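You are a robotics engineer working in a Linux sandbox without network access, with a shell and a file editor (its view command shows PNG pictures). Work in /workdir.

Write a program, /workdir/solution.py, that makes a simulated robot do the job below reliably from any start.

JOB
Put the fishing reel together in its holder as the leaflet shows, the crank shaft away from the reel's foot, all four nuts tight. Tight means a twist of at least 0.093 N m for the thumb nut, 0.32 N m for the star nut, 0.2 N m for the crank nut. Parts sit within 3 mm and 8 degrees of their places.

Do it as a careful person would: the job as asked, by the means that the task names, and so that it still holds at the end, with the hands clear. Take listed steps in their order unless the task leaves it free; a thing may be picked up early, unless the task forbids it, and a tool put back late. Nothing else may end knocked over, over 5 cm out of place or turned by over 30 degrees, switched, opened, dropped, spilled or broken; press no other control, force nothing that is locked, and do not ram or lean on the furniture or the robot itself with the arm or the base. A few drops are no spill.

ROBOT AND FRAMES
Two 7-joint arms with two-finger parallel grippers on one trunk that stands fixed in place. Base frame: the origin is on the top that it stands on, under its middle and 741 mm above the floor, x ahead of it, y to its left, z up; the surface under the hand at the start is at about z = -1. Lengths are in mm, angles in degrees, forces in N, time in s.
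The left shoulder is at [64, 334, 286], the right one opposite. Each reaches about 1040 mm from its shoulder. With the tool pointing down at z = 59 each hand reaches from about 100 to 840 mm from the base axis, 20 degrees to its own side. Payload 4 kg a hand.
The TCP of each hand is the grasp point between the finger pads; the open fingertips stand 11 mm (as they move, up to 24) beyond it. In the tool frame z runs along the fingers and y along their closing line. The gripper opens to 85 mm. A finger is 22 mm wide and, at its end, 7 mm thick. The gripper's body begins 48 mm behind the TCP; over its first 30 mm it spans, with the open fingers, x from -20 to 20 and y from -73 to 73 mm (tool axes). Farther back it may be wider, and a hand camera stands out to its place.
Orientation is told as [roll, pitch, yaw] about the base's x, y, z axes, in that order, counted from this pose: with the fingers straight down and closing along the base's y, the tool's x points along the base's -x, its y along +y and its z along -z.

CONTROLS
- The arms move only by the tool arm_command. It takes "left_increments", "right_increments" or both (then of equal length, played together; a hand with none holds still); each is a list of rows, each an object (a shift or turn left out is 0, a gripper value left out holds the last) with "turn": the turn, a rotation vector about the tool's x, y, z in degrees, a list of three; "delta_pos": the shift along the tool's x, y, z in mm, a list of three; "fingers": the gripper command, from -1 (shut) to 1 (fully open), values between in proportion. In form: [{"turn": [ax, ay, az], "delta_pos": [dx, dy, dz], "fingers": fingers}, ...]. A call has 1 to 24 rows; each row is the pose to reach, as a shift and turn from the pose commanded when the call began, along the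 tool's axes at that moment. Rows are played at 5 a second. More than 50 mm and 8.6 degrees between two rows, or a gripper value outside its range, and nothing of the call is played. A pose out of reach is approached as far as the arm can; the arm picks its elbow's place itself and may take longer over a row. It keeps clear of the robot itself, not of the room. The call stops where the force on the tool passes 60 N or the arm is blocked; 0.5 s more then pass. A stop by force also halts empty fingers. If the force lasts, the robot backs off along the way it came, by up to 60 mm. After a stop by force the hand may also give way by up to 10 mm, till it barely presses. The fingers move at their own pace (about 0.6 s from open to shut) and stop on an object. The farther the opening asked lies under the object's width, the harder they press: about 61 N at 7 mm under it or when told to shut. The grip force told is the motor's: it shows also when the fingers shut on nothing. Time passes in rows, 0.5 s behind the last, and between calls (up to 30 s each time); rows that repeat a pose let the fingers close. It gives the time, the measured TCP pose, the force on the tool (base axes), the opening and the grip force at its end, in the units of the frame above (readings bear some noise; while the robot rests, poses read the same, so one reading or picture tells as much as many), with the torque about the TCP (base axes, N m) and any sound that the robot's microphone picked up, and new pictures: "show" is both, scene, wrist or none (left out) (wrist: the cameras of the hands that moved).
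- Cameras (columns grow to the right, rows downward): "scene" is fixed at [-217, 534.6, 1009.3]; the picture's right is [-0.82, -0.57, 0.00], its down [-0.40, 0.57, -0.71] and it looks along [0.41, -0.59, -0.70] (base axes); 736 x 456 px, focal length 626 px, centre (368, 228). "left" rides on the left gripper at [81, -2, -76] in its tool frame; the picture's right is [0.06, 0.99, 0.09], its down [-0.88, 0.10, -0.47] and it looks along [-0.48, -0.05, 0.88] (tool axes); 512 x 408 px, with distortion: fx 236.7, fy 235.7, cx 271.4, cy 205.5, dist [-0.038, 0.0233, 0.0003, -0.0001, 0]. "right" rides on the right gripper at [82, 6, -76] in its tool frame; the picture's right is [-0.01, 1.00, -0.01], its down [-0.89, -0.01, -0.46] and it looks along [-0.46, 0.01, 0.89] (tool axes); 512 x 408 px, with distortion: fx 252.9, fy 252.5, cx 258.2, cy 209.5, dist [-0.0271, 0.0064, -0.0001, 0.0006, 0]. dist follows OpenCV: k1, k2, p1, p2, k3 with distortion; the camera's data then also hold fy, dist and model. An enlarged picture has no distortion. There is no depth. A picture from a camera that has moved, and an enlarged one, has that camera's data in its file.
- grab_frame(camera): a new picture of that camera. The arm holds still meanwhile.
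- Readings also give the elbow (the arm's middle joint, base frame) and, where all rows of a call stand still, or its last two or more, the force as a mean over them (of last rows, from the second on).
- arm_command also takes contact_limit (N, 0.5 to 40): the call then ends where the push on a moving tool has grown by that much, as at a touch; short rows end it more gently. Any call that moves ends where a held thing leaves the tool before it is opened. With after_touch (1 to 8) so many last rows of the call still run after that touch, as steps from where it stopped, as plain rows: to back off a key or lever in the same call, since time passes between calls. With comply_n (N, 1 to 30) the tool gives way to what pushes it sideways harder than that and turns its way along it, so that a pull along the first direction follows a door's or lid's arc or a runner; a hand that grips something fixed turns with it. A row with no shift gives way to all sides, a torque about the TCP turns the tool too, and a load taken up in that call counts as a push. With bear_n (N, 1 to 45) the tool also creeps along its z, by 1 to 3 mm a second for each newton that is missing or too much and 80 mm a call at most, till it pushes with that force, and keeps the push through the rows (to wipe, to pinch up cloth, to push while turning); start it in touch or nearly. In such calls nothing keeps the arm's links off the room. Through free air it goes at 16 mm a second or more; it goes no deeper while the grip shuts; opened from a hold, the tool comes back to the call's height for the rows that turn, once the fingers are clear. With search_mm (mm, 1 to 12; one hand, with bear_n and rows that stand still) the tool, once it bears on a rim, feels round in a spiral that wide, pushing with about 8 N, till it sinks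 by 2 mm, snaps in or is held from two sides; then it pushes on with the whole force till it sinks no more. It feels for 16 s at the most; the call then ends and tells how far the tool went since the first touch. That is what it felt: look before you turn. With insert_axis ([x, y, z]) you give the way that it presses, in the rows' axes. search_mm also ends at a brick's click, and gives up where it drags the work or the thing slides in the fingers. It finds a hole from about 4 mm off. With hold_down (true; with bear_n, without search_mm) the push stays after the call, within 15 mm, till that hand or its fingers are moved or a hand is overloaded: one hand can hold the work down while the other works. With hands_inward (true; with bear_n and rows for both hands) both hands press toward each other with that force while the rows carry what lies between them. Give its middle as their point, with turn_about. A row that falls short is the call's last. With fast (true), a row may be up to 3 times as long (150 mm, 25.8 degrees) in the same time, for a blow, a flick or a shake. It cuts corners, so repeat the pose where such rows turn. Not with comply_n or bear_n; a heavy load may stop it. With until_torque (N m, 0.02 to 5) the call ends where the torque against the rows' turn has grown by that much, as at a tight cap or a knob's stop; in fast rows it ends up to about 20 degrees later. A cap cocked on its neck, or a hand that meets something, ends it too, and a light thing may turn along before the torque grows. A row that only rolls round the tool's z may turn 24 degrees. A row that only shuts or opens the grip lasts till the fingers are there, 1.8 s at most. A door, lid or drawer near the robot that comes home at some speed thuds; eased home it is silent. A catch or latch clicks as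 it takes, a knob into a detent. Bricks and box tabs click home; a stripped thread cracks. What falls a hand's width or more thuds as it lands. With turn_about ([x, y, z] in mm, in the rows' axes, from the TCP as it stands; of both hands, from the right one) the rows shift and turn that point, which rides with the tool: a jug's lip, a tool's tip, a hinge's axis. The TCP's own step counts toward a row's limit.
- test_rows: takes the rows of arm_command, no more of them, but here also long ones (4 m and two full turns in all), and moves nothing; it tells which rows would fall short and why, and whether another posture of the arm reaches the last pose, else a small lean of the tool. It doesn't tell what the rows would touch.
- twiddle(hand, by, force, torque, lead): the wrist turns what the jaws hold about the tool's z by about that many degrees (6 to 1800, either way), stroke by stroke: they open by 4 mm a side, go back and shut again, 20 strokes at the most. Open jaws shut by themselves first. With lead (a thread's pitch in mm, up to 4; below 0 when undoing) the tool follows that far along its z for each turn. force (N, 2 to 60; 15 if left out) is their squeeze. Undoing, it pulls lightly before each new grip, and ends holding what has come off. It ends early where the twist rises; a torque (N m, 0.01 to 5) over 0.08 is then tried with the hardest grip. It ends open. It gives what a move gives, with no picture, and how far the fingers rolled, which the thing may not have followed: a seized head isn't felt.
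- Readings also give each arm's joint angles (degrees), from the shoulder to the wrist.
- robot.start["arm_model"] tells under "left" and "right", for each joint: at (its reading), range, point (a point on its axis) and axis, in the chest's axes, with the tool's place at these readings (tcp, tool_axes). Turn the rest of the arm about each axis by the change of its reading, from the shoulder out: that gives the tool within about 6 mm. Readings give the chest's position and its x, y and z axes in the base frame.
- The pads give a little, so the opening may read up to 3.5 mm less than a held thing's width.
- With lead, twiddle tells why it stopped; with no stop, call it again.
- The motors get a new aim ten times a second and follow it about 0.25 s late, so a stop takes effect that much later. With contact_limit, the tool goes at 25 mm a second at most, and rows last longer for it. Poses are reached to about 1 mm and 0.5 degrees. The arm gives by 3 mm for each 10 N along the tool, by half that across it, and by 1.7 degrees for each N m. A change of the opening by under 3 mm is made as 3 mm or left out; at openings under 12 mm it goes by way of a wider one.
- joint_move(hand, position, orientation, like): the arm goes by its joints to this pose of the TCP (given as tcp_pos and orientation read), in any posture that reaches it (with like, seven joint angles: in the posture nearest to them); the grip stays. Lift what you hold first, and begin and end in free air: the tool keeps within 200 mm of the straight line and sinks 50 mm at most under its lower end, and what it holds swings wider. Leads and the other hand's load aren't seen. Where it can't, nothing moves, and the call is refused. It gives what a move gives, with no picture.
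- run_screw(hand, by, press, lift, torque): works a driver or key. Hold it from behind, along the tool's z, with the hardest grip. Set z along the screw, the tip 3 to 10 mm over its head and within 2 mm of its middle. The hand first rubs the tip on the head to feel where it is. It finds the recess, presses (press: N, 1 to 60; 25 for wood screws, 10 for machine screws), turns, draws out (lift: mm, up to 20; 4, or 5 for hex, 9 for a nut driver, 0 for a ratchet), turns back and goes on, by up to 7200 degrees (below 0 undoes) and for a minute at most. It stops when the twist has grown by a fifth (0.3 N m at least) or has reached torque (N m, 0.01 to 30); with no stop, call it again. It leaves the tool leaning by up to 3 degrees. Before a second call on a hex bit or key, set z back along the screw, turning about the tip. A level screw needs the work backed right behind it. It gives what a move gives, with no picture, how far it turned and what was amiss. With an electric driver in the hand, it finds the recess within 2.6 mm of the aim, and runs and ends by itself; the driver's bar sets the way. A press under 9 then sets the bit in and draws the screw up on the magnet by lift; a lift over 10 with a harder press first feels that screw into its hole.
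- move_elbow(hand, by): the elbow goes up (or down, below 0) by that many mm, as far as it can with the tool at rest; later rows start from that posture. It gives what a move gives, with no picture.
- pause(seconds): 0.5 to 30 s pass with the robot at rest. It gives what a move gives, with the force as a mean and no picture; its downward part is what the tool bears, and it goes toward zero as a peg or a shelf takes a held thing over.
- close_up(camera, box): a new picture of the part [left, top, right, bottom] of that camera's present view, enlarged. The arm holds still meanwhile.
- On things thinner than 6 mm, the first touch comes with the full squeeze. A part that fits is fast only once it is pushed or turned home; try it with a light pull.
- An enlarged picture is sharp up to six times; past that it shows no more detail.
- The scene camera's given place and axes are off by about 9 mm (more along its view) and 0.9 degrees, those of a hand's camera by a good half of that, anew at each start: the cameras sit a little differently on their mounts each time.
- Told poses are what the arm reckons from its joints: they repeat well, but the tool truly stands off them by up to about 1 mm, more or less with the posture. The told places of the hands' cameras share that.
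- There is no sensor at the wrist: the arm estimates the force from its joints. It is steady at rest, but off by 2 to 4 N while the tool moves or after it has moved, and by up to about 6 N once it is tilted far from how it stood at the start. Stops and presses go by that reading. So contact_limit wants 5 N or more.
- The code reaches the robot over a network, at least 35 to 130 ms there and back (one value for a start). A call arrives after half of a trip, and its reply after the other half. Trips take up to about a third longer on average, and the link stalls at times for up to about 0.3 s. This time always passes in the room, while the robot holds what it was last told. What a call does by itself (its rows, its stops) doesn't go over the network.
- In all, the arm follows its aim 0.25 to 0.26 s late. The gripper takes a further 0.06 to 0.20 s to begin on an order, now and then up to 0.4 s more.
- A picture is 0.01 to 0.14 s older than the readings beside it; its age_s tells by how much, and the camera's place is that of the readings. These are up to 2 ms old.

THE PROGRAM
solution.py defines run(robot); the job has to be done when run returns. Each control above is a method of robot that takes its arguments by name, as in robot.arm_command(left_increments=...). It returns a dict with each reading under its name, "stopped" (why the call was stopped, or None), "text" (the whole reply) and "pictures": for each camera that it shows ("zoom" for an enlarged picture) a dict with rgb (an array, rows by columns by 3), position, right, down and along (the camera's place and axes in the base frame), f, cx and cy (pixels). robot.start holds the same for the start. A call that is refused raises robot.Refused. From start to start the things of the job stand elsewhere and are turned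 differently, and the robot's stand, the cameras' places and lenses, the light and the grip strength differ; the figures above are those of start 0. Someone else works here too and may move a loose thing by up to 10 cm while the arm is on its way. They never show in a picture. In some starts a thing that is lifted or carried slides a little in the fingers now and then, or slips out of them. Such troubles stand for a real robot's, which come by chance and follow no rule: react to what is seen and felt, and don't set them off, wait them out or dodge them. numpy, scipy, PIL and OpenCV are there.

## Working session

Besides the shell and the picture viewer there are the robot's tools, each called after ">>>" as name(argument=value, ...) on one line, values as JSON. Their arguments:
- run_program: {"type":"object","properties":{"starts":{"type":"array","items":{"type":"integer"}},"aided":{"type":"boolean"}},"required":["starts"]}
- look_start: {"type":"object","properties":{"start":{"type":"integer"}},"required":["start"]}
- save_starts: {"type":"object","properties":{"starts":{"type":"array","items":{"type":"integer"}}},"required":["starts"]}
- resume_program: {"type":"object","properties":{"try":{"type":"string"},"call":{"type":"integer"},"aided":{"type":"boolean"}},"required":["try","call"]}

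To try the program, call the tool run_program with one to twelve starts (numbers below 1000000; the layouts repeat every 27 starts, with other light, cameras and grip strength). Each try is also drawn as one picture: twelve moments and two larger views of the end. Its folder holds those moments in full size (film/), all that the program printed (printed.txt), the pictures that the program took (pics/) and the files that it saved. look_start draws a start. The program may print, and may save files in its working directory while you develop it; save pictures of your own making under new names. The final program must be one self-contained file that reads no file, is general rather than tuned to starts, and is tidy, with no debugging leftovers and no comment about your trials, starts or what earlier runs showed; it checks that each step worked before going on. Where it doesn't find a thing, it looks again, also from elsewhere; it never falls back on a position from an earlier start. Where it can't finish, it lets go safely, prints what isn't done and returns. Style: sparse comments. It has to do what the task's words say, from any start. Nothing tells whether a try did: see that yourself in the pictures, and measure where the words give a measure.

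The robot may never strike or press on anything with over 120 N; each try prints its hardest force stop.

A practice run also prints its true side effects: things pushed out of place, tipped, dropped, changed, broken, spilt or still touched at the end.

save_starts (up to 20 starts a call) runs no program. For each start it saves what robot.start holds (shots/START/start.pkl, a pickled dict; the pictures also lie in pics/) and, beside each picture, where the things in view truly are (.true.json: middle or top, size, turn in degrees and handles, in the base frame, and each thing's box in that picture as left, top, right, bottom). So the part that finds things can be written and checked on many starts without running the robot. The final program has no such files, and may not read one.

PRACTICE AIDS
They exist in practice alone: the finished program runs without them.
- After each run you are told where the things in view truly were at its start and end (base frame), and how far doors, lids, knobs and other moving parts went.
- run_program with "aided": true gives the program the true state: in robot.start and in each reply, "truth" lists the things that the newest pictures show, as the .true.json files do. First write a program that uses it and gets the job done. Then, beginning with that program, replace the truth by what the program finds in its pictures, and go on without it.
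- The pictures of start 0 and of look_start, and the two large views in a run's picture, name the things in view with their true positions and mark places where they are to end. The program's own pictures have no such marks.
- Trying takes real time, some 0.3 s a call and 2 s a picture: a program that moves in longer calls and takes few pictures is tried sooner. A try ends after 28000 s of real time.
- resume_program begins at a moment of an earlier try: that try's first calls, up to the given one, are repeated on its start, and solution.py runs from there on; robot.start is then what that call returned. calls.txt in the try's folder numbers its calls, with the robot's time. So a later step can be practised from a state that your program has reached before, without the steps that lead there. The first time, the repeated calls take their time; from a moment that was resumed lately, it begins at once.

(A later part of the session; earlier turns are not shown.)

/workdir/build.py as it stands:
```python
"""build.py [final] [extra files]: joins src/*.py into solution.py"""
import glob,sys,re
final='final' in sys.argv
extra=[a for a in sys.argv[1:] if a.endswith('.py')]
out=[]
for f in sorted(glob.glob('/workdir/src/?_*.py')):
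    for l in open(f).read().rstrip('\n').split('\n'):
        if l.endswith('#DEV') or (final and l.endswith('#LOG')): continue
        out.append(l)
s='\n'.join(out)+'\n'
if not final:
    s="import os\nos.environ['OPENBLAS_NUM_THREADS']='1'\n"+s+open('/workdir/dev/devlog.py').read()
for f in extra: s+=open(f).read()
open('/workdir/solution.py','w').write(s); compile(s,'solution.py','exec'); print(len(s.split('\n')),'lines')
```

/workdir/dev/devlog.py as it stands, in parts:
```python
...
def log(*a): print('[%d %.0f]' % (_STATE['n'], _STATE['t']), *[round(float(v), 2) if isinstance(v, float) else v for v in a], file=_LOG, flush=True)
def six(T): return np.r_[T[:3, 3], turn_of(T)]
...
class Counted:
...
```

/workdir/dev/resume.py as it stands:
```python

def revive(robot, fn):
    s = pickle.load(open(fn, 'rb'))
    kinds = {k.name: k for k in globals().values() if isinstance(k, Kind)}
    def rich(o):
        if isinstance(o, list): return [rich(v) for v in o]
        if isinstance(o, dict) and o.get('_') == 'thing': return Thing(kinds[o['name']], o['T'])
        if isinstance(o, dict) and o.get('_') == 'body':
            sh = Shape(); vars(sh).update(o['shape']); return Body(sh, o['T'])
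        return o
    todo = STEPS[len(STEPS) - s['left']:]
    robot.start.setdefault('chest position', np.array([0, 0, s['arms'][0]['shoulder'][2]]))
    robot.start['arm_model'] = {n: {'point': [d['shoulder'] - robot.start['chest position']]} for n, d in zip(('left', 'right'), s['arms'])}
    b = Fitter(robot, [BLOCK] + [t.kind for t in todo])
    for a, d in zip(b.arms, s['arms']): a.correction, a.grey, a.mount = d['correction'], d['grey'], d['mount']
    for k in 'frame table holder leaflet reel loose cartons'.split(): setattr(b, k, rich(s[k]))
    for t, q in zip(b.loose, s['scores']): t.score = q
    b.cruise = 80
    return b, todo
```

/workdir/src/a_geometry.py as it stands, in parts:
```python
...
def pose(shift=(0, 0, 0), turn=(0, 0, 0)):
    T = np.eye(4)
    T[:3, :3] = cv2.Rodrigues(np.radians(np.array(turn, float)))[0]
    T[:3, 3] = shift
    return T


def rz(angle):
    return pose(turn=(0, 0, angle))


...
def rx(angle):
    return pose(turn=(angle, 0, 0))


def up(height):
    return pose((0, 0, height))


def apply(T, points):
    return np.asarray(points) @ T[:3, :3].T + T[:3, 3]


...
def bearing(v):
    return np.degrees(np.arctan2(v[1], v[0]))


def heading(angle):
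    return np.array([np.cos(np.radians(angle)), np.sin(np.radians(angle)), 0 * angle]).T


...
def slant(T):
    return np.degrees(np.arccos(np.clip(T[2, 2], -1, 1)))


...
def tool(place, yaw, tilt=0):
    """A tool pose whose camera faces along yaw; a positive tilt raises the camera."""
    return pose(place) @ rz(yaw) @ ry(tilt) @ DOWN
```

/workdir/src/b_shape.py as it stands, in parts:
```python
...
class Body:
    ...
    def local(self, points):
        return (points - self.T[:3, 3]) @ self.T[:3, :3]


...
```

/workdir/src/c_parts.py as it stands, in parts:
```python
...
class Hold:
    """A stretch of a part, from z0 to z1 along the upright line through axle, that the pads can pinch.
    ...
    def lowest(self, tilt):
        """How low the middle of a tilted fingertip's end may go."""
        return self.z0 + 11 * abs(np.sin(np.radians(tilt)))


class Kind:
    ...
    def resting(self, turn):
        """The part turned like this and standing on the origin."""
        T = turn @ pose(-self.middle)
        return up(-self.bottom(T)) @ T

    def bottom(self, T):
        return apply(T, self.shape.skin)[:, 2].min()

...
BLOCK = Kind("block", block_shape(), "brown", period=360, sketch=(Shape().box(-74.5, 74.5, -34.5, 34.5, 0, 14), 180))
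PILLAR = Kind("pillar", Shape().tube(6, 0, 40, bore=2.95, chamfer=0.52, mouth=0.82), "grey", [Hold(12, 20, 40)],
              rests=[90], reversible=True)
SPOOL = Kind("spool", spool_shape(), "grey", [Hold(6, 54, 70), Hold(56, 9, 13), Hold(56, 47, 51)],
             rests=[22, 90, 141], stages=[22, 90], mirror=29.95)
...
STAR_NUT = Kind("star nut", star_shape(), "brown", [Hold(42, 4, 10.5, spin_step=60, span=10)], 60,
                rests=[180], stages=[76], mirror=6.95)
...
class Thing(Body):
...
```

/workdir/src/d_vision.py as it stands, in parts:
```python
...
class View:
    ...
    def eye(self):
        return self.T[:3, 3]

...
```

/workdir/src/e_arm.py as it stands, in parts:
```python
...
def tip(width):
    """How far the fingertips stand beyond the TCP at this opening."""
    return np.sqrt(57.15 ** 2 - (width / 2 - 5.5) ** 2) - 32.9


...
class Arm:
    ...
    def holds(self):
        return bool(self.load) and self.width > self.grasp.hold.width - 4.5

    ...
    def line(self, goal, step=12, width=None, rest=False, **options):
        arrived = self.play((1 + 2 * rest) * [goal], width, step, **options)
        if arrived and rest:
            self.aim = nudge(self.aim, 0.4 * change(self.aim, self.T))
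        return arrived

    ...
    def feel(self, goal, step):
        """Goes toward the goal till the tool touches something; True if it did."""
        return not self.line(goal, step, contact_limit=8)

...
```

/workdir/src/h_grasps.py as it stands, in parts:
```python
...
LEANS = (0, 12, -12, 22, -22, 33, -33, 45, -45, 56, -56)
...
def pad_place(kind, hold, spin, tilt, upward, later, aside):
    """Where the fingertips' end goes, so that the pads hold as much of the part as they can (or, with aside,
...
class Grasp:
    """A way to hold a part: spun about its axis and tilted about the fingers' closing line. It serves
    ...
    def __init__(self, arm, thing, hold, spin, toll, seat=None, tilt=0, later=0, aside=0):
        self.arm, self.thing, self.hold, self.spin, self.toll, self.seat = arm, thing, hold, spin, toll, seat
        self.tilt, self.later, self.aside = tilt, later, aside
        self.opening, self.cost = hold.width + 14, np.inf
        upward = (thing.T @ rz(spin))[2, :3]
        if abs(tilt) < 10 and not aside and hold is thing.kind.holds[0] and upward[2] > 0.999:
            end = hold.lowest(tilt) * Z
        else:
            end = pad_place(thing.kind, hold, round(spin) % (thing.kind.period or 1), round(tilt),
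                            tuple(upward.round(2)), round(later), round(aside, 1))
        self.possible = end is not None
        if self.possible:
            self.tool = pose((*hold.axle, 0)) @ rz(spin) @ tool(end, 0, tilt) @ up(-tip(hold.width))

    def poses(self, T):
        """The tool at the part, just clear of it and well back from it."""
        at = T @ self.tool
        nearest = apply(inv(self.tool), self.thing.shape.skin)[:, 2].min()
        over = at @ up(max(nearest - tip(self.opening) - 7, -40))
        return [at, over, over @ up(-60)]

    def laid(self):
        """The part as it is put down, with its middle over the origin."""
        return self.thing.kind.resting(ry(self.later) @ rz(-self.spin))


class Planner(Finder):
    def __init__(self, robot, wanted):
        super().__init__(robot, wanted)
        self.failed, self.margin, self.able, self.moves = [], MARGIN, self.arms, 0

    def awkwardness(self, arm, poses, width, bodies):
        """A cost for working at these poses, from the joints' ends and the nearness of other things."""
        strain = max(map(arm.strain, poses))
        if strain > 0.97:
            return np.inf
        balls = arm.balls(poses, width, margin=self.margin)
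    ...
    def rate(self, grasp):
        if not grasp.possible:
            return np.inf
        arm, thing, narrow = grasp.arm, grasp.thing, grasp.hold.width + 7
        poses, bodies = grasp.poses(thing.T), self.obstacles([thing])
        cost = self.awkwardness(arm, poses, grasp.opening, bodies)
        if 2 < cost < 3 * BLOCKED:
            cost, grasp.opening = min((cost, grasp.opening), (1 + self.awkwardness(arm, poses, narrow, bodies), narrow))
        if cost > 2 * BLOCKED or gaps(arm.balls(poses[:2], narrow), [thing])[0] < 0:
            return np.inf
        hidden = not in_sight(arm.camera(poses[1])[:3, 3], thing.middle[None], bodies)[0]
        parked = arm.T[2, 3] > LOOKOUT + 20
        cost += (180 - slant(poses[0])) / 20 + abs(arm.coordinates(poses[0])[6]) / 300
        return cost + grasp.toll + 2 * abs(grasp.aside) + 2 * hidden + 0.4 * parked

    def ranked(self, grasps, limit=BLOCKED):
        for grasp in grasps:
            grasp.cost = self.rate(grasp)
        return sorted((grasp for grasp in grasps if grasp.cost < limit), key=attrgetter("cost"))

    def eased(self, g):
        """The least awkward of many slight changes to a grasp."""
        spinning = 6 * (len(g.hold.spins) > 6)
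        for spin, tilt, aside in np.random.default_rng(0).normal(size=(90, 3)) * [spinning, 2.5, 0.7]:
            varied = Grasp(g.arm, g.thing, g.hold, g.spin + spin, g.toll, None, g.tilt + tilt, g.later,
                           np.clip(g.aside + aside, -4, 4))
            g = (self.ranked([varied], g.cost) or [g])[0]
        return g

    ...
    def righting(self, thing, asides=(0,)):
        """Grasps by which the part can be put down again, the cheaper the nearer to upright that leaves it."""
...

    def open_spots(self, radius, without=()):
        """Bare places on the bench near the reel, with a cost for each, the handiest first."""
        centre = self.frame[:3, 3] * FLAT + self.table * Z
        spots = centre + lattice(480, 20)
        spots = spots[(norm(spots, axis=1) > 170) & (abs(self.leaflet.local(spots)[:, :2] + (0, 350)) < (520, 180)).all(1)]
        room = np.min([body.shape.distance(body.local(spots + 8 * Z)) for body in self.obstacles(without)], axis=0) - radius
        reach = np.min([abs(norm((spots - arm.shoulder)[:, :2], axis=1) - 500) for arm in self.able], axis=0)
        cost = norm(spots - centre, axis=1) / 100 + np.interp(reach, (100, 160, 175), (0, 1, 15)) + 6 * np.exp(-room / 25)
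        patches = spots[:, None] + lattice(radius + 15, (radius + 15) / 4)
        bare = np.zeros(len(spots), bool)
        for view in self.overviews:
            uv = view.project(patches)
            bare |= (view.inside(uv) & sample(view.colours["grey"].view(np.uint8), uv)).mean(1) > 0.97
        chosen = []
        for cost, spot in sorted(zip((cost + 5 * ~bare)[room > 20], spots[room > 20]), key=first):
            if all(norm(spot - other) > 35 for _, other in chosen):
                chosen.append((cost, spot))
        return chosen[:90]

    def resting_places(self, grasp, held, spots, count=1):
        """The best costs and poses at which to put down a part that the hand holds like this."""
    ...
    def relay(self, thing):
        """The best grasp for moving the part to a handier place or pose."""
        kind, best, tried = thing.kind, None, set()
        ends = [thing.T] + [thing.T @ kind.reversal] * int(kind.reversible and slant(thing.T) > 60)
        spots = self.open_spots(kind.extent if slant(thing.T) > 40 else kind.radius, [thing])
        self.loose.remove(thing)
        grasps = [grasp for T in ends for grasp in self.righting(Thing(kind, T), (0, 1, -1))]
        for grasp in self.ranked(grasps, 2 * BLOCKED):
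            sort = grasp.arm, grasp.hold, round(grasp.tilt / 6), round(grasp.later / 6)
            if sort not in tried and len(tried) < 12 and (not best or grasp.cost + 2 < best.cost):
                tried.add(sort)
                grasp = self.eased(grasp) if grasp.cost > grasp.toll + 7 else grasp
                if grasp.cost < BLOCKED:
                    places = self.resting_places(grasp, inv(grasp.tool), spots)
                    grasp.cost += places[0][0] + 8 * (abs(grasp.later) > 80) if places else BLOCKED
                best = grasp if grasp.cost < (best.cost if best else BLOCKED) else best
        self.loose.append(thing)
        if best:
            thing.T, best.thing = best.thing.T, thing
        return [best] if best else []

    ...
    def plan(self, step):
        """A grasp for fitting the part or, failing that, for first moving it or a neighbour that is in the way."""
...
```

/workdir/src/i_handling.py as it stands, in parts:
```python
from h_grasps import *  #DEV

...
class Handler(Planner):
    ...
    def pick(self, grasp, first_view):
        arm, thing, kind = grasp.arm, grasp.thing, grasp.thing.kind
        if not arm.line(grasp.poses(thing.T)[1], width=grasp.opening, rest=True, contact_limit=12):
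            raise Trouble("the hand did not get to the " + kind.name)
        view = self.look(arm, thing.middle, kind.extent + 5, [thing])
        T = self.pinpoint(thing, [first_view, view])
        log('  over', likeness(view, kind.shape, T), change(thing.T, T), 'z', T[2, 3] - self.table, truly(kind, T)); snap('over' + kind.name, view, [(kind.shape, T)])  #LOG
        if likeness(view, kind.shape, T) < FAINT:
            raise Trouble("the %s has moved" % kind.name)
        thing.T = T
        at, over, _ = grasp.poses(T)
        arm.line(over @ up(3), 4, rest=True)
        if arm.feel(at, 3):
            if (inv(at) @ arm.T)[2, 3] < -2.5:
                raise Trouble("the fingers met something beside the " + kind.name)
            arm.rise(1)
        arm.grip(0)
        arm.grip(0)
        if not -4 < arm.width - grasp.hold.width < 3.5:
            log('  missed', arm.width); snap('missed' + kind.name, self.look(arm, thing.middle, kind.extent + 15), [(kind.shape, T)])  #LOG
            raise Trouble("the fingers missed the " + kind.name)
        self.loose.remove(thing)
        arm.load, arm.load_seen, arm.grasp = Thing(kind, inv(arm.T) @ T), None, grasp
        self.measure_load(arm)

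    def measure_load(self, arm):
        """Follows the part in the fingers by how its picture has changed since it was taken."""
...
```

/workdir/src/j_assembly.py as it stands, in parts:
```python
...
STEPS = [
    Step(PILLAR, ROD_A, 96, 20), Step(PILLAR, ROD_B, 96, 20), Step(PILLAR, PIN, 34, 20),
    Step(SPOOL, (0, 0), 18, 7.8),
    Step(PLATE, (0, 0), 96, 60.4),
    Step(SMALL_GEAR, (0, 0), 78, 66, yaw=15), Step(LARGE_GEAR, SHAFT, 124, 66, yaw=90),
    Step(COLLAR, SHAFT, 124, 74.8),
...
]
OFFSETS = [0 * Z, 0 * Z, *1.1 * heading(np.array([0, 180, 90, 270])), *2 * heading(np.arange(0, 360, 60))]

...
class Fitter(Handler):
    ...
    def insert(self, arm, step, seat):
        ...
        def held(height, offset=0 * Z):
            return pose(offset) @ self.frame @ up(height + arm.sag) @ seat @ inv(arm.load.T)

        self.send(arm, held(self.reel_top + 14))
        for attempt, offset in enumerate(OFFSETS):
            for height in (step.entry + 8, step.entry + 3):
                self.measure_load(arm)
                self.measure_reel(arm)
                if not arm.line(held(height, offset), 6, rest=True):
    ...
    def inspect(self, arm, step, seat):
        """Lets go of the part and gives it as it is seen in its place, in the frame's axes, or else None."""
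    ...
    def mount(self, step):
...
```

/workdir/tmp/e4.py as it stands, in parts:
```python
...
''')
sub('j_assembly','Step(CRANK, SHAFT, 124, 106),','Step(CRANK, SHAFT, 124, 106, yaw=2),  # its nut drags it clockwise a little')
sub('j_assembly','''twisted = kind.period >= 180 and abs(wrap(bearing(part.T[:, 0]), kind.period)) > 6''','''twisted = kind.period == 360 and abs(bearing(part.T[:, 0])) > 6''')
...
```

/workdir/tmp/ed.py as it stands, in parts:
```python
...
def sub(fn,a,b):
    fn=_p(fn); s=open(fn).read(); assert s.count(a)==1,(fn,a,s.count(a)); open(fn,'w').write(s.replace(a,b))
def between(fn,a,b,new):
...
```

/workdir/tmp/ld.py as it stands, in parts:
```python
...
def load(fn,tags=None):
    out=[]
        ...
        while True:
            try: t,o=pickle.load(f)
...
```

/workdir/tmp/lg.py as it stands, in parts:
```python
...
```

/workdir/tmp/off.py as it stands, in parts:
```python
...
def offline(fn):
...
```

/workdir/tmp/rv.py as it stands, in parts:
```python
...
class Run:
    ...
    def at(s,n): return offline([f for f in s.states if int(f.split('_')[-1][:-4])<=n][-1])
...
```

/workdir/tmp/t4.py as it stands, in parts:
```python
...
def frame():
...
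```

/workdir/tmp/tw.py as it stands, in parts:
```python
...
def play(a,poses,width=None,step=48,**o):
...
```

```bash
cd /workdir && cat dev/devlog.py
```

```text
import pickle, time, os
np.set_printoptions(precision=2, suppress=True, linewidth=200)
_LOG = open('log.txt', 'w'); _STATE = {'t': 0, 'n': 0}
def log(*a): print('[%d %.0f]' % (_STATE['n'], _STATE['t']), *[round(float(v), 2) if isinstance(v, float) else v for v in a], file=_LOG, flush=True)
def six(T): return np.r_[T[:3, 3], turn_of(T)]
def note_reply(arm, reply):
    _STATE['t'] = reply['t']
    extra = [l for l in reply['text'].split('\n') if not l.startswith(('t:', 'left_', 'right_', 'chest', 'left joints', 'right joints'))]
    _STATE[arm.name] = arm
    if extra or reply['stopped']: log('    >', ' | '.join(extra).replace('the force on the tool changed by as much as was asked; the commanded pose now lies on the row\'s line, as far along as the tool got', 'TOUCH')[:300])
class Counted:
    def __init__(s, r): s.r = r; s.start = r.start; s.Refused = r.Refused; watch(r.start, True)
    def __getattr__(s, k):
        def f(**a):
            r = getattr(s.r, k)(**a); _STATE['n'] += 1
            if r.get('truth'): watch(r)
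            if _STATE['t'] > CAP: raise Capped()
            return r
        return f
def snap(tag, view, items):
    k = 1.5
    im = cv2.resize((255 * (view.rgb / 255.) ** .8).astype('u1'), None, fx=k, fy=k, interpolation=cv2.INTER_CUBIC)
    for (shape, T), col in zip(items, [(255, 0, 0), (0, 255, 0), (255, 0, 255), (0, 255, 255)] * 9):
        for u, v in visible_edges(view, shape, T, 7)[1]:
            cv2.circle(im, (int(((u + .5) * k - .5) * 16), int(((v + .5) * k - .5) * 16)), 16, col, -1, cv2.LINE_AA, 4)
    os.makedirs('snaps', exist_ok=True)
    cv2.imwrite('snaps/%04d_%s.jpg' % (_STATE['n'], tag.replace(' ', '_')), im[::-1, ::-1, ::-1])

def plain(o):
    if isinstance(o, View): return dict(_='view', rgb=o.rgb, f=o.f, centre=o.centre, told=o.told, T=o.T, cast=o.grey, tool=getattr(o, 'tool', None), screens=plain(o.screens))
    if isinstance(o, Thing): return dict(_='thing', name=o.kind.name, T=o.T)
    if isinstance(o, Body): return dict(_='body', T=o.T, shape={k: v for k, v in vars(o.shape).items() if k in ('tubes', 'blocks', 'corners')})
    if isinstance(o, dict): return {k: plain(v) for k, v in o.items()}
    if isinstance(o, (list, tuple)): return [plain(v) for v in o]
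    return o
KEEP = False
def keep(tag, o):
    if KEEP: pickle.dump((tag, plain(o)), open('kept.pkl', 'ab'))

def checkpoint(b, todo):
    pickle.dump(plain(dict(frame=b.frame, table=b.table, holder=b.holder, leaflet=b.leaflet, reel=b.reel, loose=b.loose, scores=[t.score for t in b.loose], cartons=b.cartons, left=len(todo),
        arms=[dict(correction=a.correction, grey=a.grey, mount=a.mount, shoulder=a.shoulder, T=a.T, lens={k: a.lens[k] for k in ('f', 'cx', 'cy')}) for a in b.arms])), open('state_%d.pkl' % _STATE['n'], 'wb'))

_SEEN = []
_NAMES = {'pillar': 'spacer pillar', 'spool': 'line spool', 'crank': 'double crank', 'block': 'spool block'}
def watch(r, quiet=False):
    truth = r.get('truth') or []
    _STATE['truth'] = truth = truth['things'] if isinstance(truth, dict) else truth
    hands = [a.T[:3, 3] for a in (_STATE.get('left'), _STATE.get('right')) if a is not None and getattr(a, 'load', None)]
    for t in truth:
        if 'centre' not in t: continue
        c = np.array(t['centre'])
        if not any(n == t['name'] and norm(c - p) < 4 for n, p in _SEEN) and not any(norm(c - h) < 45 for h in hands):
            if not quiet: log('      TRUE', t['name'], c, 'yaw', t.get('yaw'), 'tilt', t.get('tilt'), 'was', [p.tolist() for n, p in _SEEN if n == t['name'] and norm(c - p) < 110][-2:])
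            _SEEN.append((t['name'], c))
def truly(kind, T):
    m = apply(T, kind.middle + (np.array([0, 5, 0]) if kind is FRAME else 0))
    c = [t for t in _STATE.get('truth', []) if t['name'] == _NAMES.get(kind.name, kind.name)]
    if not c: return ''
    t = min(c, key=lambda t: norm(t['centre'] - m))
    return '| true %s yaw %.0f tilt %s' % ((t['centre'] - m).round(1), wrap(t['yaw'] - bearing(T[:, 0]), kind.period or 1e-3), t['tilt'])

def finish():
    import resource
    log('END', time.process_time(), 'rss', resource.getrusage(resource.RUSAGE_SELF).ru_maxrss // 1024)

CAP = 3000
class Capped(BaseException): pass
_run = run
def run(robot):
    try: _run(robot)
    except Capped: print('CAPPED'); finish()
```

```bash
cd /workdir && ls runs/033_start166/*.pkl runs/027_start88/*.pkl | tr '\n' ' '; cat > dev/x7.py <<'E'

def run(robot):
    robot = Counted(robot)
    b, todo = revive(robot, '/workdir/runs/033_start166/state_804.pkl')
    arm = min(b.arms, key=lambda a: a.width)
    step = todo[0]
    base = arm.aim
    def show(tag): print(tag, (inv(b.frame) @ arm.T)[:3, 3].round(2), arm.force, arm.stopped)
    show('start')
    arm.line(up(-2) @ base, rest=True); show('pressed')
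    for r in (0.7, 1.2):
        for a in range(0, 360, 45):
            arm.play(2 * [pose(b.frame[:3, :3] @ (r * heading(a)) - 2 * Z) @ base]); show('r %.1f a %d' % (r, a))
    arm.line(up(-2) @ base, rest=True); show('centre')
    arm.line(up(2) @ base, rest=True); show('up')
    arm.feel(up(-8) @ base, 1); show('felt')
    part = b.inspect(arm, step, np.eye(4))
    print(six(part.T).round(2))
E
python3 build.py dev/resume.py dev/x7.py
```

```text
runs/027_start88/state_1010.pkl runs/027_start88/state_1145.pkl runs/027_start88/state_1247.pkl runs/027_start88/state_1337.pkl runs/027_start88/state_223.pkl runs/027_start88/state_263.pkl runs/027_start88/state_345.pkl runs/027_start88/state_415.pkl runs/027_start88/state_460.pkl runs/027_start88/state_506.pkl runs/027_start88/state_561.pkl runs/027_start88/state_657.pkl runs/027_start88/state_693.pkl runs/027_start88/state_779.pkl runs/027_start88/state_881.pkl runs/033_start166/state_1108.pkl runs/033_start166/state_1290.pkl runs/033_start166/state_1357.pkl runs/033_start166/state_279.pkl runs/033_start166/state_349.pkl runs/033_start166/state_384.pkl runs/033_start166/state_533.pkl runs/033_start166/state_580.pkl runs/033_start166/state_616.pkl runs/033_start166/state_660.pkl runs/033_start166/state_767.pkl runs/033_start166/state_804.pkl runs/033_start166/state_864.pkl runs/033_start166/state_960.pkl 2319 lines
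```

>>> resume_program(try="033_start166", call=859, aided=true)

```text
start 166: the program ran to its end; ended at 1196 s after 27 calls; force stops 0; side effects: none; picture: runs/034_start166/film.png
truly, at the start (base frame, mm): spacer pillar middle [419.0, -200.0, -3.0], turned -93.0 degrees; spacer pillar middle [184.0, -247.0, 11.0], turned -176.0 degrees; spacer pillar middle [317.0, -305.0, 11.0], turned -21.0 degrees; line spool middle [471.0, -244.0, 26.0], turned 24.0 degrees; bridge plate middle [136.0, 53.0, 23.0], turned 88.0 degrees; small gear middle [226.0, 9.0, -3.0], turned -68.0 degrees; large gear middle [394.0, -395.0, -4.0], turned 75.0 degrees; drag collar middle [384.0, -480.0, 1.0], turned 1.0 degrees; gear cover middle [267.0, -526.0, 5.0], turned -96.0 degrees; double crank middle [444.0, -556.0, 7.0], turned -79.0 degrees; thumb nut middle [233.0, -55.0, -2.0], turned -90.0 degrees; thumb nut middle [145.0, -326.0, -2.0], turned 160.0 degrees; star nut middle [347.0, -363.0, -3.0], turned -31.0 degrees; crank nut middle [355.0, -121.0, 0.0], turned -95.0 degrees; leaflet middle [658.0, -216.0, 124.0], turned -90.0 degrees; spool block middle [410.0, -22.0, 4.0], turned -72.0 degrees
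truly, at the end (base frame, mm): spacer pillar middle [281.0, -194.0, 47.0], turned -48.0 degrees; spacer pillar middle [335.0, -184.0, 47.0], turned 151.0 degrees; line spool middle [314.0, -216.0, 50.0], turned 66.0 degrees; bridge plate middle [314.0, -215.0, 99.0], turned -123.0 degrees; drag collar middle [293.0, -202.0, 92.0], turned -2.0 degrees; gear cover middle [313.0, -216.0, 87.0], turned -124.0 degrees; double crank middle [444.0, -556.0, 7.0], turned -79.0 degrees; thumb nut middle [233.0, -55.0, -2.0], turned -90.0 degrees; thumb nut middle [145.0, -326.0, -2.0], turned 160.0 degrees; crank nut middle [355.0, -121.0, 0.0], turned -95.0 degrees; reel frame middle [317.0, -219.0, 55.0], turned -123.0 degrees; spool block middle [410.0, -22.0, 4.0], turned -72.0 degrees; leaflet middle [658.0, -216.0, 124.0], turned -90.0 degrees
start [ -0.73   0.4  111.24] [ 0.1  0.7 -3.2] None
pressed [ -0.71   0.54 111.04] [ 0.1 -0.2  1.4] None
r 0.7 a 0 [ -0.73   0.4  111.04] [0.9 0.5 4.5] None
r 0.7 a 45 [ -0.73   0.4  111.04] [0.9 0.5 4.4] None
r 0.7 a 90 [ -0.79   0.49 111.04] [-0.4 -0.3  4.9] None
r 0.7 a 135 [ -0.79   0.49 111.04] [-0.5 -0.6  4.9] None
r 0.7 a 180 [ -0.87   0.43 111.04] [ 0.6 -2.7  4.7] None
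r 0.7 a 225 [ -1.07   0.54 111.04] [ 0.5 -2.7  5.2] None
r 0.7 a 270 [ -1.09   0.4  111.04] [ 1.5 -2.4  4.6] None
r 0.7 a 315 [ -1.07   0.54 111.04] [0.4 0.  4.6] None
r 1.2 a 0 [ -1.01   0.46 111.04] [1.8 0.9 4. ] None
r 1.2 a 45 [ -1.07   0.54 111.04] [-0.6  2.4  4.6] None
r 1.2 a 90 [ -1.04   0.68 111.04] [-2.1  1.6  5.1] None
r 1.2 a 135 [ -1.07   0.54 111.04] [-1.  -0.7  5.1] None
r 1.2 a 180 [ -1.15   0.49 111.04] [-0.1 -3.   5.1] None
r 1.2 a 225 [ -1.15   0.49 111.04] [ 0.  -2.9  5. ] None
r 1.2 a 270 [ -1.18   0.35 111.04] [ 1.6 -2.2  4.3] None
r 1.2 a 315 [ -1.18   0.35 111.04] [1.9 1.  3.9] None
centre [ -1.18   0.35 111.04] [0.4 0.2 4.5] None
up [ -0.01  -0.31 111.34] [ 0.3 -0.1 -2.8] None
felt [ -0.18  -0.07 109.24] [ 0.6  0.2 -2.5] stopped in row 7 (right hand): the force on the tool changed by as much as was asked; the commanded pose now lies on the row's line, as far along as the tool got
[ 0.11  0.22 65.81 -0.08  0.02  0.57]
```

```bash
cd /workdir/tmp && cat ed.py && python3 - <<'E'
from ed import *
sub('j_assembly','''            return pose(offset) @ self.frame @ up(height + arm.sag) @ seat @ inv(arm.load.T)

''','''            return pose(offset) @ self.frame @ up(height + arm.sag) @ seat @ inv(arm.load.T)

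        def over_seat():
            self.measure_load(arm)
            return (inv(self.frame) @ arm.T @ arm.load.T)[2, 3] - step.seat - arm.sag

''')
sub('j_assembly','''            self.measure_load(arm)
            proud = (inv(self.frame) @ arm.T @ arm.load.T)[2, 3] - step.seat - arm.sag
''','''            proud = over_seat()
            for shift in 0.6 * SIDES:
                if 1.1 < proud < 4 and not step.twist:
                    log('  TAP', proud)  #LOG
                    arm.line(held(step.seat + 6, offset + shift), 3, rest=True)
                    arm.feel(held(step.seat - 6, offset + shift), 1)
                    proud = over_seat()
''')
sub('j_assembly','''OFFSETS = [0 * Z, 0 * Z, *1.1 * heading(np.array([0, 180, 90, 270])), *2''','''SIDES = heading(np.array([0, 180, 90, 270]))
OFFSETS = [0 * Z, 0 * Z, *1.1 * SIDES, *2''')
E
cat t77.py; W=170 N=40 python3 lg.py 033_start173 575 900
```

```text
def _p(fn): return fn if '.' in fn else '/workdir/src/%s.py'%fn
def sub(fn,a,b):
    fn=_p(fn); s=open(fn).read(); assert s.count(a)==1,(fn,a,s.count(a)); open(fn,'w').write(s.replace(a,b))
def between(fn,a,b,new):
    fn=_p(fn); s=open(fn).read(); i=s.index(a); j=s.index(b,i) if b else len(s); open(fn,'w').write(s[:i]+new+s[j:])
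from rv import *
builtins.log=lambda *a:None
R=Run('032_start117'); b=R.at(900)
t=[t for t in b.loose if t.kind is STAR_NUT][0]
for xy in ((485,-3),(493,-224),(552,-303),(300,200),(250,-50)):
  for yaw in (0,20,40):
    t.T=pose((*xy,b.table))@STAR_NUT.resting(rz(yaw)@rx(180))
    g=b.plan(STEPS[11]); print(xy,g.arm.name,g.spin,round(g.tilt),g.later,round(g.cost,1),g.aside,apply(rz(-g.spin)@g.tool,tip(42)*Z))
[575 734] TROUBLE the pillar cannot be gripped where it is 
[588 770] TROUBLE the pillar cannot be gripped where it is 
[599 800] TROUBLE the pillar cannot be gripped where it is 
[610 827] TROUBLE the pillar cannot be gripped where it is 
[623 857] TROUBLE the pillar cannot be gripped where it is 
[634 887] TROUBLE the pillar cannot be gripped where it is 
[645 918] TROUBLE the pillar cannot be gripped where it is 
[658 948] TROUBLE the pillar cannot be gripped where it is 
```

```bash
cd /workdir && ls runs/033_start173/snaps | tail -12; ls runs/033_start173/*.pkl; cat tmp/off.py
```

```text
0623_study0pillar.jpg
0623_study1pillar.jpg
0623_study2pillar.jpg
0634_study0pillar.jpg
0634_study1pillar.jpg
0634_study2pillar.jpg
0645_study0pillar.jpg
0645_study1pillar.jpg
0645_study2pillar.jpg
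0658_study0pillar.jpg
0658_study1pillar.jpg
0658_study2pillar.jpg
runs/033_start173/state_448.pkl
runs/033_start173/state_502.pkl
runs/033_start173/state_539.pkl
runs/033_start173/state_575.pkl
runs/033_start173/state_588.pkl
runs/033_start173/state_599.pkl
runs/033_start173/state_610.pkl
runs/033_start173/state_623.pkl
runs/033_start173/state_634.pkl
runs/033_start173/state_645.pkl
from ld import *
import builtins,time
builtins.log=lambda *a: print(*[round(float(v), 2) if isinstance(v, float) else v for v in a]); builtins.six=lambda T: np.r_[T[:3,3],turn_of(T)]
builtins.truly=lambda *a:''; builtins.note_reply=builtins.snap=builtins.keep=lambda *a,**k: None
from j_assembly import *
def offline(fn):
    s=rich(pickle.load(open(fn,'rb')))
    b=Fitter.__new__(Fitter); b.arms=[]
    for name,d in zip(('left','right'),s['arms']):
        a=Arm.__new__(Arm); vars(a).update(d); a.name=name; a.side=1 if name=='left' else -1; a.aim=a.T; a.load=a.load_seen=None; a.width=85; a.sag=0
        a.lens['rgb']=np.zeros((408,512,3),'u1'); a.joints=a.posture(a.T)
        w=a.wrist(a.T); l=np.radians(a.joints[1]); a.elbow=a.shoulder+UPPER_ARM*(np.sin(l)*unit(w*FLAT)+np.cos(l)*Z)
        b.arms.append(a)
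    for k in 'frame table holder leaflet reel loose cartons'.split(): setattr(b,k,s[k])
    for t,q in zip(b.loose,s['scores']): t.score=q
    b.trunk=[Body(MAST,np.eye(4))]+[Body(COLUMN,pose(a.shoulder)) for a in b.arms]
    b.cruise=80; b.failed=[]; b.margin=MARGIN; b.stands=[]; b.decoys=[]; b.able=b.arms; b.moves=0; b.overviews=[]
    b.todo=STEPS[len(STEPS)-s['left']:]; b.wanted=[BLOCK]+[t.kind for t in b.todo]
    return b
```

View /workdir/runs/033_start173/snaps/0658_study0pillar.jpg

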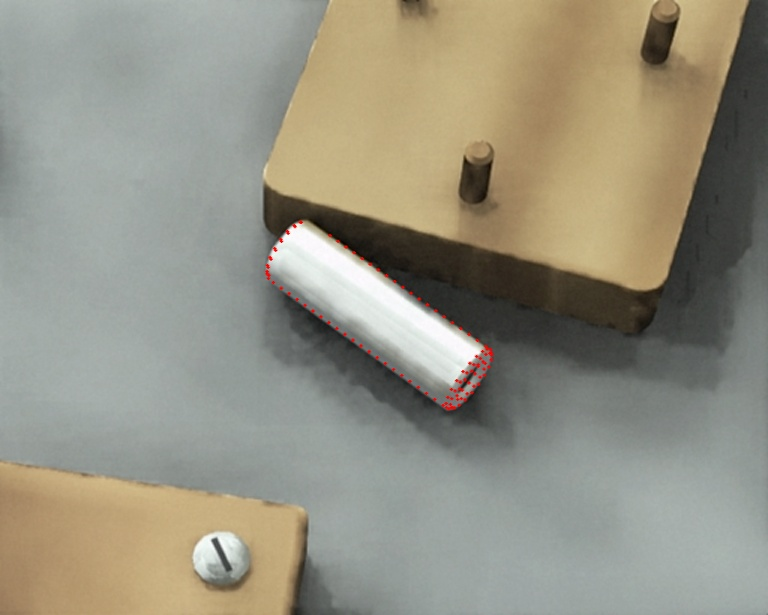

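```bash
cd /workdir/tmp && grep -n "over_seat\|SIDES" ../src/j_assembly.py | head; cat > t81.py <<'E'
from rv import *
builtins.log=lambda *a:None
R=Run('033_start173'); b=R.at(650)
for t in b.loose+[b.holder]: print(t.kind.name,t.middle,round(slant(t.T)),round(bearing(t.T[:,0])),round(t.score,2))
t=[t for t in b.loose if t.kind is PILLAR][0]
blk=[t for t in b.loose if t.kind is BLOCK][0]
print('in holder',b.holder.local(apply(t.T,np.array([0*Z,40*Z]))))
print('in block',blk.local(apply(t.T,np.array([0*Z,40*Z]))))
print('block corners in holder',b.holder.local(apply(blk.T,np.array([(x,y,0) for x in(-74.5,74.5) for y in (-34.5,34.5)]))))
print(b.todo[0].kind.name,b.table)
E
python3 t81.py
```

```text
29:SIDES = heading(np.array([0, 180, 90, 270]))
30:OFFSETS = [0 * Z, 0 * Z, *1.1 * SIDES, *2 * heading(np.arange(0, 360, 60))]
71:        def over_seat():
87:            proud = over_seat()
88:            for shift in 0.6 * SIDES:
93:                    proud = over_seat()
block [405.02 -19.34  14.85] 0 -49 0.62
pillar [454.28 -90.69   5.  ] 90 -72 0.61
spool [ 619.34 -192.88   33.65] 0 0 0.65
crank [ 811.5  -306.05   14.18] 0 133 0.57
bridge plate [ 379.67 -381.62   30.8 ] 0 -134 0.75
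gear cover [ 534.87 -520.16   12.46] 0 50 0.72
drag collar [ 657.32 -363.52    9.39] 0 0 0.5
crank nut [ 606.24 -385.81    8.09] 0 0 0.47
thumb nut [ 472.   -446.95    6.22] 0 0 0.63
thumb nut [ 296.6  -301.59    6.09] 0 0 0.66
small gear [ 379.68 -138.26    5.23] 0 -12 0.66
large gear [477.47  18.75   3.7 ] 0 2 0.55
star nut [ 649.4  -430.17    5.21] 180 -30 0.6
holder [ 491.07 -234.46   21.14] 0 -41 1
in holder [[-111.42  101.69  -10.17]
 [-132.37   67.61  -10.09]]
in block [[ 94.06   9.14   2.92]
 [ 78.32 -27.63   3.08]]
block corners in holder [[-284.55   83.13  -13.48]
 [-274.47  151.39  -13.38]
 [-137.14   61.38  -13.19]
 [-127.07  129.64  -13.09]]
pillar -0.8477358676313678
```

```bash
cd /workdir/tmp && python3 - <<'E'
from ed import *
between('h_grasps','''        self.opening, self.cost = hold.width + 14, np.inf
''','''    def poses(self, T):''','''        self.opening, self.cost = hold.width + 14, np.inf
        self.tool = self.placement()

    def placement(self):
        """The tool in the part's axes; None if the pads find no hold."""
        kind, hold = self.thing.kind, self.hold
        upward = (self.thing.T @ rz(self.spin))[2, :3]
        if abs(self.tilt) < 10 and not self.aside and hold is kind.holds[0] and upward[2] > 0.999:
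            end = hold.lowest(self.tilt) * Z
        else:
            end = pad_place(kind, hold, round(self.spin) % (kind.period or 1), round(self.tilt),
                            tuple(upward.round(2)), round(self.later), round(self.aside, 1))
        if end is None:
            return None
        return pose((*hold.axle, 0)) @ rz(self.spin) @ tool(end, 0, self.tilt) @ up(-tip(hold.width))

''')
sub('h_grasps','''

class Planner(Finder):''','''

class EndGrasp(Grasp):
    """Holds a lying part by its two ends, as when it has rolled against something."""

    def placement(self):
        thing, shift = self.thing, 4 * self.aside
        T = tool(thing.middle, bearing(thing.T[:, 2]) + self.later, self.tilt) @ pose((shift, 0, 0))
        depth = (thing.kind.bottom(thing.T) + self.hold.lowest(self.tilt) - T[2, 3]) / T[2, 2]
        if np.hypot(max(abs(shift) - 11, 0), min(depth - 2, 0)) > thing.kind.radius - 3.5:
            return None
        return inv(thing.T) @ T @ up(depth - tip(self.hold.width))


class Planner(Finder):''')
sub('h_grasps','if not grasp.possible:','if grasp.tool is None:')
sub('h_grasps','''            varied = Grasp(g.arm, g.thing, g.hold, g.spin + spin, g.toll, None, g.tilt + tilt, g.later,
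                           np.clip''','''            varied = type(g)(g.arm, g.thing, g.hold, g.spin + spin, g.toll, None, g.tilt + tilt, g.later,
                             np.clip''')
sub('h_grasps','''    def open_spots(self''','''    def by_ends(self, thing):
        kind, spin = thing.kind, bearing(thing.T[2])
        if abs(slant(thing.T) - 90) > 5 or kind is SPOOL:
            return []
        hold = Hold(kind.height, 1.6, kind.height - 1.6, spin_step=180)
        return [EndGrasp(arm, thing, hold, spin + 90 + later, 14 + 8 * self.moves, None, tilt, later, aside)
                for arm, tilt, later, aside in product(self.arms, LEANS, (90, -90), range(-3, 4))]

    def open_spots(self''')
sub('h_grasps','''self.righting(Thing(kind, T), (0, 1, -1))]
''','''self.righting(Thing(kind, T), (0, 1, -1))] + self.by_ends(thing)
''')
E
grep -n "possible" ../src/*.py; cat >> t81.py <<'E'
t0=time.time(); g=b.plan(b.todo[0]); print(type(g).__name__,g.arm.name,g.tilt,g.later,g.aside,g.cost,g.opening,b.margin,time.time()-t0)
print((g.laid()@g.tool)[:3,2], (g.thing.T@g.tool)[:3,2])
E
python3 t81.py | tail -2; python3 st.py 033_start183 | cut -c1-400 | head; W=170 N=30 python3 lg.py 033_start183 0 3000 "plan.*star|set down.* (180|179|-180|-179|76|-76)"
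```

```text
../src/g_finding.py:297:            possible = -4 < raised < (6 if kind is BLOCK else 140) and other.sunk_in(self.bodies(self.loose)) < 0.1
../src/g_finding.py:298:            return other if possible and other.score > thing.score + margin else thing
EndGrasp right 6.560454707660513 90 -3.189169398786407 45.07529685172497 47.0 0.035 2.5921850204467773
[-0.   -0.11 -0.99] [-0.03  0.11 -0.99]
033_start183 -1 flipping@298 676s: L180>179c25^ study(.6>.61 179=0) L180>179c33^ study(.57>.61 179=0) L180>179c41^ study(.59>.61 179=0) R180>179c49^ study(.57>.61 179=0) R180>179c57^ study(.55>.6 179=0) L180>179c65^ study(.55>.57 179=0) L180>179c73^ study(.57>.42 179=0)^^ L180>76c36 !the_left_arm
[298 383] plan left star nut [360 -1.37 5.87] slant 179 spin 180 tilt 179 later -179 open 56 cost 25 relay 
[321 442] set down [0.14 0.08 -0.42 -0.04 -0 0.01] [493 27 11] -179 
[355 481] plan left star nut [493 26 5.33] slant 179 spin 0 tilt 179 later -179 open 56 cost 33 relay 
[389 537] set down [-0.28 -0.26 -0.22 -0.11 0 0.02] [493 267 11] -179 
[419 572] plan left star nut [492 267 5.65] slant 179 spin 300 tilt 179 later -179 open 56 cost 41 relay 
[442 613] set down [-0.04 0.32 -0.21 0.09 0.27 0.27] [493 27 11] -179 
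[478 656] plan right star nut [493 26 5.46] slant 179 spin 0 tilt 179 later -179 open 56 cost 49 relay 
[497 692] set down [0.22 -0.04 -0.32 0.07 0.04 0.27] [353 7.04 11] -179 
[525 727] plan right star nut [353 7.52 5.43] slant 179 spin 300 tilt 179 later -179 open 56 cost 57 relay 
[548 771] set down [-0.53 0.26 -0.14 0.08 0.01 -0.18] [353 -112 11] -179 
[578 804] plan left star nut [353 -113 5.29] slant 179 spin 60 tilt -179 later 179 open 56 cost 65 relay 
[610 859] set down [-0.13 -0.04 -0.38 0.15 -0.12 -0.27] [173 -72 11] 179 
[639 896] plan left star nut [172 -72 5.83] slant 179 spin 60 tilt -179 later 179 open 56 cost 73 relay 
[664 940] set down [-0.04 -0.28 -0.21 0.1 -0.02 -0.33] [113 -152 11] 179 
[733 1046] plan left star nut [111 -153 4.7] slant 179 spin 0 tilt -115 later 76 open 56 cost 36 relay 
[1366 1995] plan left star nut [111 -153 4.7] slant 0.46 spin 120 tilt 0 later 0 open 56 cost 0.29 
```

```bash
cd /workdir/tmp && cat ../dev/x6.py | head -40; ls ../runs/033_start183/*.pkl | tr '\n' ' '; cat > t82.py <<'E'
from rv import *
builtins.log=lambda *a:None
R=Run('033_start183'); b=offline(R.states[0])
t=[t for t in b.loose if t.kind is STAR_NUT][0]
print(b.table,b.frame[:3,3],b.leaflet.T[:3,3])
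for xy in ((493,26),(353,7),(353,-113)):
  for yaw in (0,20,40):
    t.T=pose((*xy,b.table))@STAR_NUT.resting(rz(yaw)@rx(179.5))
    gs=b.ranked([g for g in b.righting(t,(0,1,-1)) if g.toll<12 or abs(g.later)<100])
    b.loose.remove(t); spots=b.open_spots(STAR_NUT.extent); 
    print(xy,yaw,len(gs),[(g.arm.name[0],round(g.tilt),g.later,round(g.toll,1),round(g.cost,1),[round(p[0],1) for p in b.resting_places(g,inv(g.tool),spots)]) for g in gs[:3]])
    b.loose.append(t)
    g=b.plan(STEPS[11]); print('    ->',g.arm.name,g.spin,round(g.tilt),round(g.later),round(g.cost,1),[a.name for a in b.able])
E
python3 t82.py | cut -c1-220
```

```text
def star_b():
    s = Shape().tube(9, 0, 12, bore=4.3, chamfer=0.5, mouth=0.85)
    arm = [(7, -4.55, 0), (22, -2.9, 0), (23.7, -0.5, 0), (23.7, 0.5, 0), (22, 2.9, 0), (7, 4.55, 0)]
    face = [(7, -4, 0), (21.7, -2.3, 0), (23.1, 0, 0), (21.7, 2.3, 0), (7, 4, 0)]
    for turn in map(rz, range(0, 360, 60)):
        s.prism(apply(turn, arm)[:, :2], 1.9, 8.2)
        s.outline(apply(turn, face)[:, :2], 1.3).outline(apply(turn, face)[:, :2], 8.8)
    return s
STAR_B = Kind("star nut", star_b(), "brown", [Hold(42, 2, 8.5, spin_step=60, span=10)], 60, rests=[180], stages=[76], mirror=5.05)
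_survey = Fitter.survey
def survey(b):
    _survey(b)
    def relabel(old, new):
        b.wanted[b.wanted.index(old)] = new
        for t in b.known(old):
            b.loose.remove(t); n = Thing(new, t.T @ up(12) @ rx(180), t.score); n.certain = True; b.loose.append(n)
    b.find(STAR_NUT); relabel(STAR_NUT, STAR_B)
    log('STEP -1 flipping')
    for _ in range(8):
        try:
            things = b.find(STAR_B)
            if not things or slant(things[0].T) < 20: break
            g = b.plan(Step(STAR_B, SHAFT, 124, 101.5, pitch=1.25, twist=0.8))
            log(' plan', g.arm.name, g.thing.kind.name, g.thing.middle, 'slant', slant(g.thing.T), 'spin', g.spin, 'tilt', g.tilt, 'later', g.later, 'open', g.opening, 'cost', g.cost, 'relay')
            view = b.approach(g)
            if not view: continue
            try: b.pick(g, view)
            except Trouble as t:
                log('  TROUBLE', t, g.arm.width); b.failed.append((g.arm, g.poses(g.thing.T)[0])); b.release(g.arm, g.opening); g.arm.line(g.poses(g.thing.T)[2], rest=True); g.thing.certain = False; continue
            g.arm.rise(22); b.set_down(g.arm); b.moves += 1
        except Trouble as t:
            log('  TROUBLE', t)
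            for a in b.arms: b.recover(a)
    relabel(STAR_B, STAR_NUT)
Fitter.survey = survey
_insert = Fitter.insert
def insert(b, arm, step, seat):
    _insert(b, arm, step, seat @ rz((9 if _STATE['n'] % 2 else -9) * (step.kind is CRANK)))
Fitter.insert = insert
../runs/033_start183/state_1024.pkl ../runs/033_start183/state_1060.pkl ../runs/033_start183/state_1112.pkl ../runs/033_start183/state_1230.pkl ../runs/033_start183/state_1366.pkl ../runs/033_start183/state_1471.pkl ../runs/033_start183/state_1523.pkl ../runs/033_start183/state_738.pkl ../runs/033_start183/state_782.pkl ../runs/033_start183/state_818.pkl ../runs/033_start183/state_869.pkl ../runs/033_start183/state_903.pkl ../runs/033_start183/state_949.pkl ../runs/033_start183/state_988.pkl -0.3883516995078331 [353.39 147.06  15.61] [678.27  48.72  -0.38]
(493, 26) 0 6 [('l', -135, 76, np.float64(6.9), np.float64(14.1), []), ('l', -135, 76, np.float64(7.0), np.float64(17.4), []), ('l', -135, 76, np.float64(6.9), np.float64(17.9), [])]
    -> right 300 -180 180 30.6 ['right', 'left']
(493, 26) 20 9 [('l', -135, 76, np.float64(7.0), np.float64(13.1), []), ('l', -135, 76, np.float64(7.0), np.float64(15.1), []), ('l', -135, 76, np.float64(7.0), np.float64(15.1), [])]
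    -> left 120 180 -180 30.8 ['right', 'left']
(493, 26) 40 5 [('l', -135, 76, np.float64(7.0), np.float64(12.8), []), ('l', -135, 76, np.float64(7.0), np.float64(14.8), []), ('l', -135, 76, np.float64(7.0), np.float64(14.8), [])]
    -> right 0 -180 -180 30.6 ['right', 'left']
(353, 7) 0 12 [('l', -135, 76, np.float64(6.9), np.float64(11.8), []), ('r', -135, 76, np.float64(7.0), np.float64(13.7), []), ('l', -135, 76, np.float64(6.9), np.float64(13.8), [])]
    -> left 120 168 -180 31.1 ['right', 'left']
(353, 7) 20 9 [('l', -135, 76, np.float64(6.9), np.float64(12.4), []), ('l', -135, 76, np.float64(6.9), np.float64(14.3), []), ('l', -135, 76, np.float64(6.9), np.float64(14.4), [])]
    -> left 120 180 -180 30.8 ['right', 'left']
(353, 7) 40 10 [('l', -135, 76, np.float64(7.0), np.float64(11.6), []), ('l', -135, 76, np.float64(7.0), np.float64(13.6), []), ('l', -135, 76, np.float64(7.0), np.float64(13.6), [])]
    -> right 0 -180 -180 30.6 ['right', 'left']
(353, -113) 0 9 [('r', -135, 76, np.float64(7.0), np.float64(11.8), []), ('l', -135, 76, np.float64(6.9), np.float64(12.0), []), ('l', -135, 76, np.float64(7.0), np.float64(13.3), [])]
    -> left 60 180 -180 30.3 ['right', 'left']
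(353, -113) 20 3 [('l', -135, 76, np.float64(7.0), np.float64(11.6), []), ('l', -135, 76, np.float64(7.0), np.float64(13.5), []), ('l', -135, 76, np.float64(7.0), np.float64(13.6), [])]
    -> left 60 180 -180 30.4 ['right', 'left']
(353, -113) 40 6 [('l', -135, 76, np.float64(7.0), np.float64(12.0), []), ('l', -135, 76, np.float64(7.0), np.float64(14.0), []), ('l', -135, 76, np.float64(7.0), np.float64(14.1), [])]
    -> left 60 180 -180 30.4 ['right', 'left']
```

```bash
cd /workdir/tmp && cat > t83.py <<'E'
from rv import *
builtins.log=lambda *a:None
R=Run('033_start183'); b=offline(R.states[0])
t=[t for t in b.loose if t.kind is STAR_NUT][0]
t.T=pose((353,7,b.table))@STAR_NUT.resting(rx(180)); a=b.arms[0]
for a in b.arms:
 print(a.name,(a.mount@a.correction)[:3,3])
 for later in (76,80,84):
  for tilt in (-147,-141,-135,-130,-124,-120,147,141,135,130,124,120):
    l=later if tilt<0 else -later
    g=Grasp(a,t,STAR_NUT.holds[0],0,0,None,tilt,l)
    if g.tool is None: print(later,tilt,None); continue
    def low(T,w): 
        balls=a.balls([T],w); return round((balls[:,2]-1.2*balls[:,3]).min()-b.table+1.5,1)
    r=low(g.poses(t.T)[0],56),low(up(5+b.table)@g.laid()@g.tool,62)
    if min(r)>-8: print(later,tilt,'pick',r[0],'put',r[1])
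E
python3 t83.py
```

```text
left [ 80.07  -2.99 -69.16]
76 -124 pick 4.3 put 5.1
76 -120 pick 3.8 put 14.7
76 147 pick 4.9 put 4.3
76 141 pick 4.6 put 16.7
76 135 pick -7.8 put 21.9
80 -130 pick 4.4 put 0.3
80 -124 pick 4.3 put 15.3
80 -120 pick 3.8 put 24.7
80 147 pick 4.9 put 12.5
80 141 pick 4.6 put 22.2
80 135 pick -7.8 put 23.0
84 -135 pick 4.4 put -2.4
84 -130 pick 4.4 put 10.2
84 -124 pick 4.3 put 25.2
84 -120 pick 3.8 put 28.2
84 147 pick 4.9 put 20.6
84 141 pick 4.6 put 23.1
84 135 pick -7.8 put 24.0
right [ 78.49  -2.09 -74.58]
76 -130 pick 4.4 put -4.7
76 -124 pick 4.3 put 10.5
76 -120 pick 3.8 put 20.3
76 147 pick 4.9 put 4.3
76 141 pick 4.6 put 16.7
76 135 pick -2.3 put 21.9
80 -135 pick 4.4 put -7.3
80 -130 pick 4.4 put 5.6
80 -124 pick 4.3 put 20.8
80 -120 pick 3.8 put 27.0
80 147 pick 4.9 put 12.5
80 141 pick 4.6 put 22.2
80 135 pick -2.3 put 23.0
84 -135 pick 4.4 put 2.8
84 -130 pick 4.4 put 15.7
84 -124 pick 4.3 put 27.4
84 -120 pick 3.8 put 28.2
84 147 pick 4.9 put 20.6
84 141 pick 4.6 put 23.1
84 135 pick -2.3 put 24.0
```

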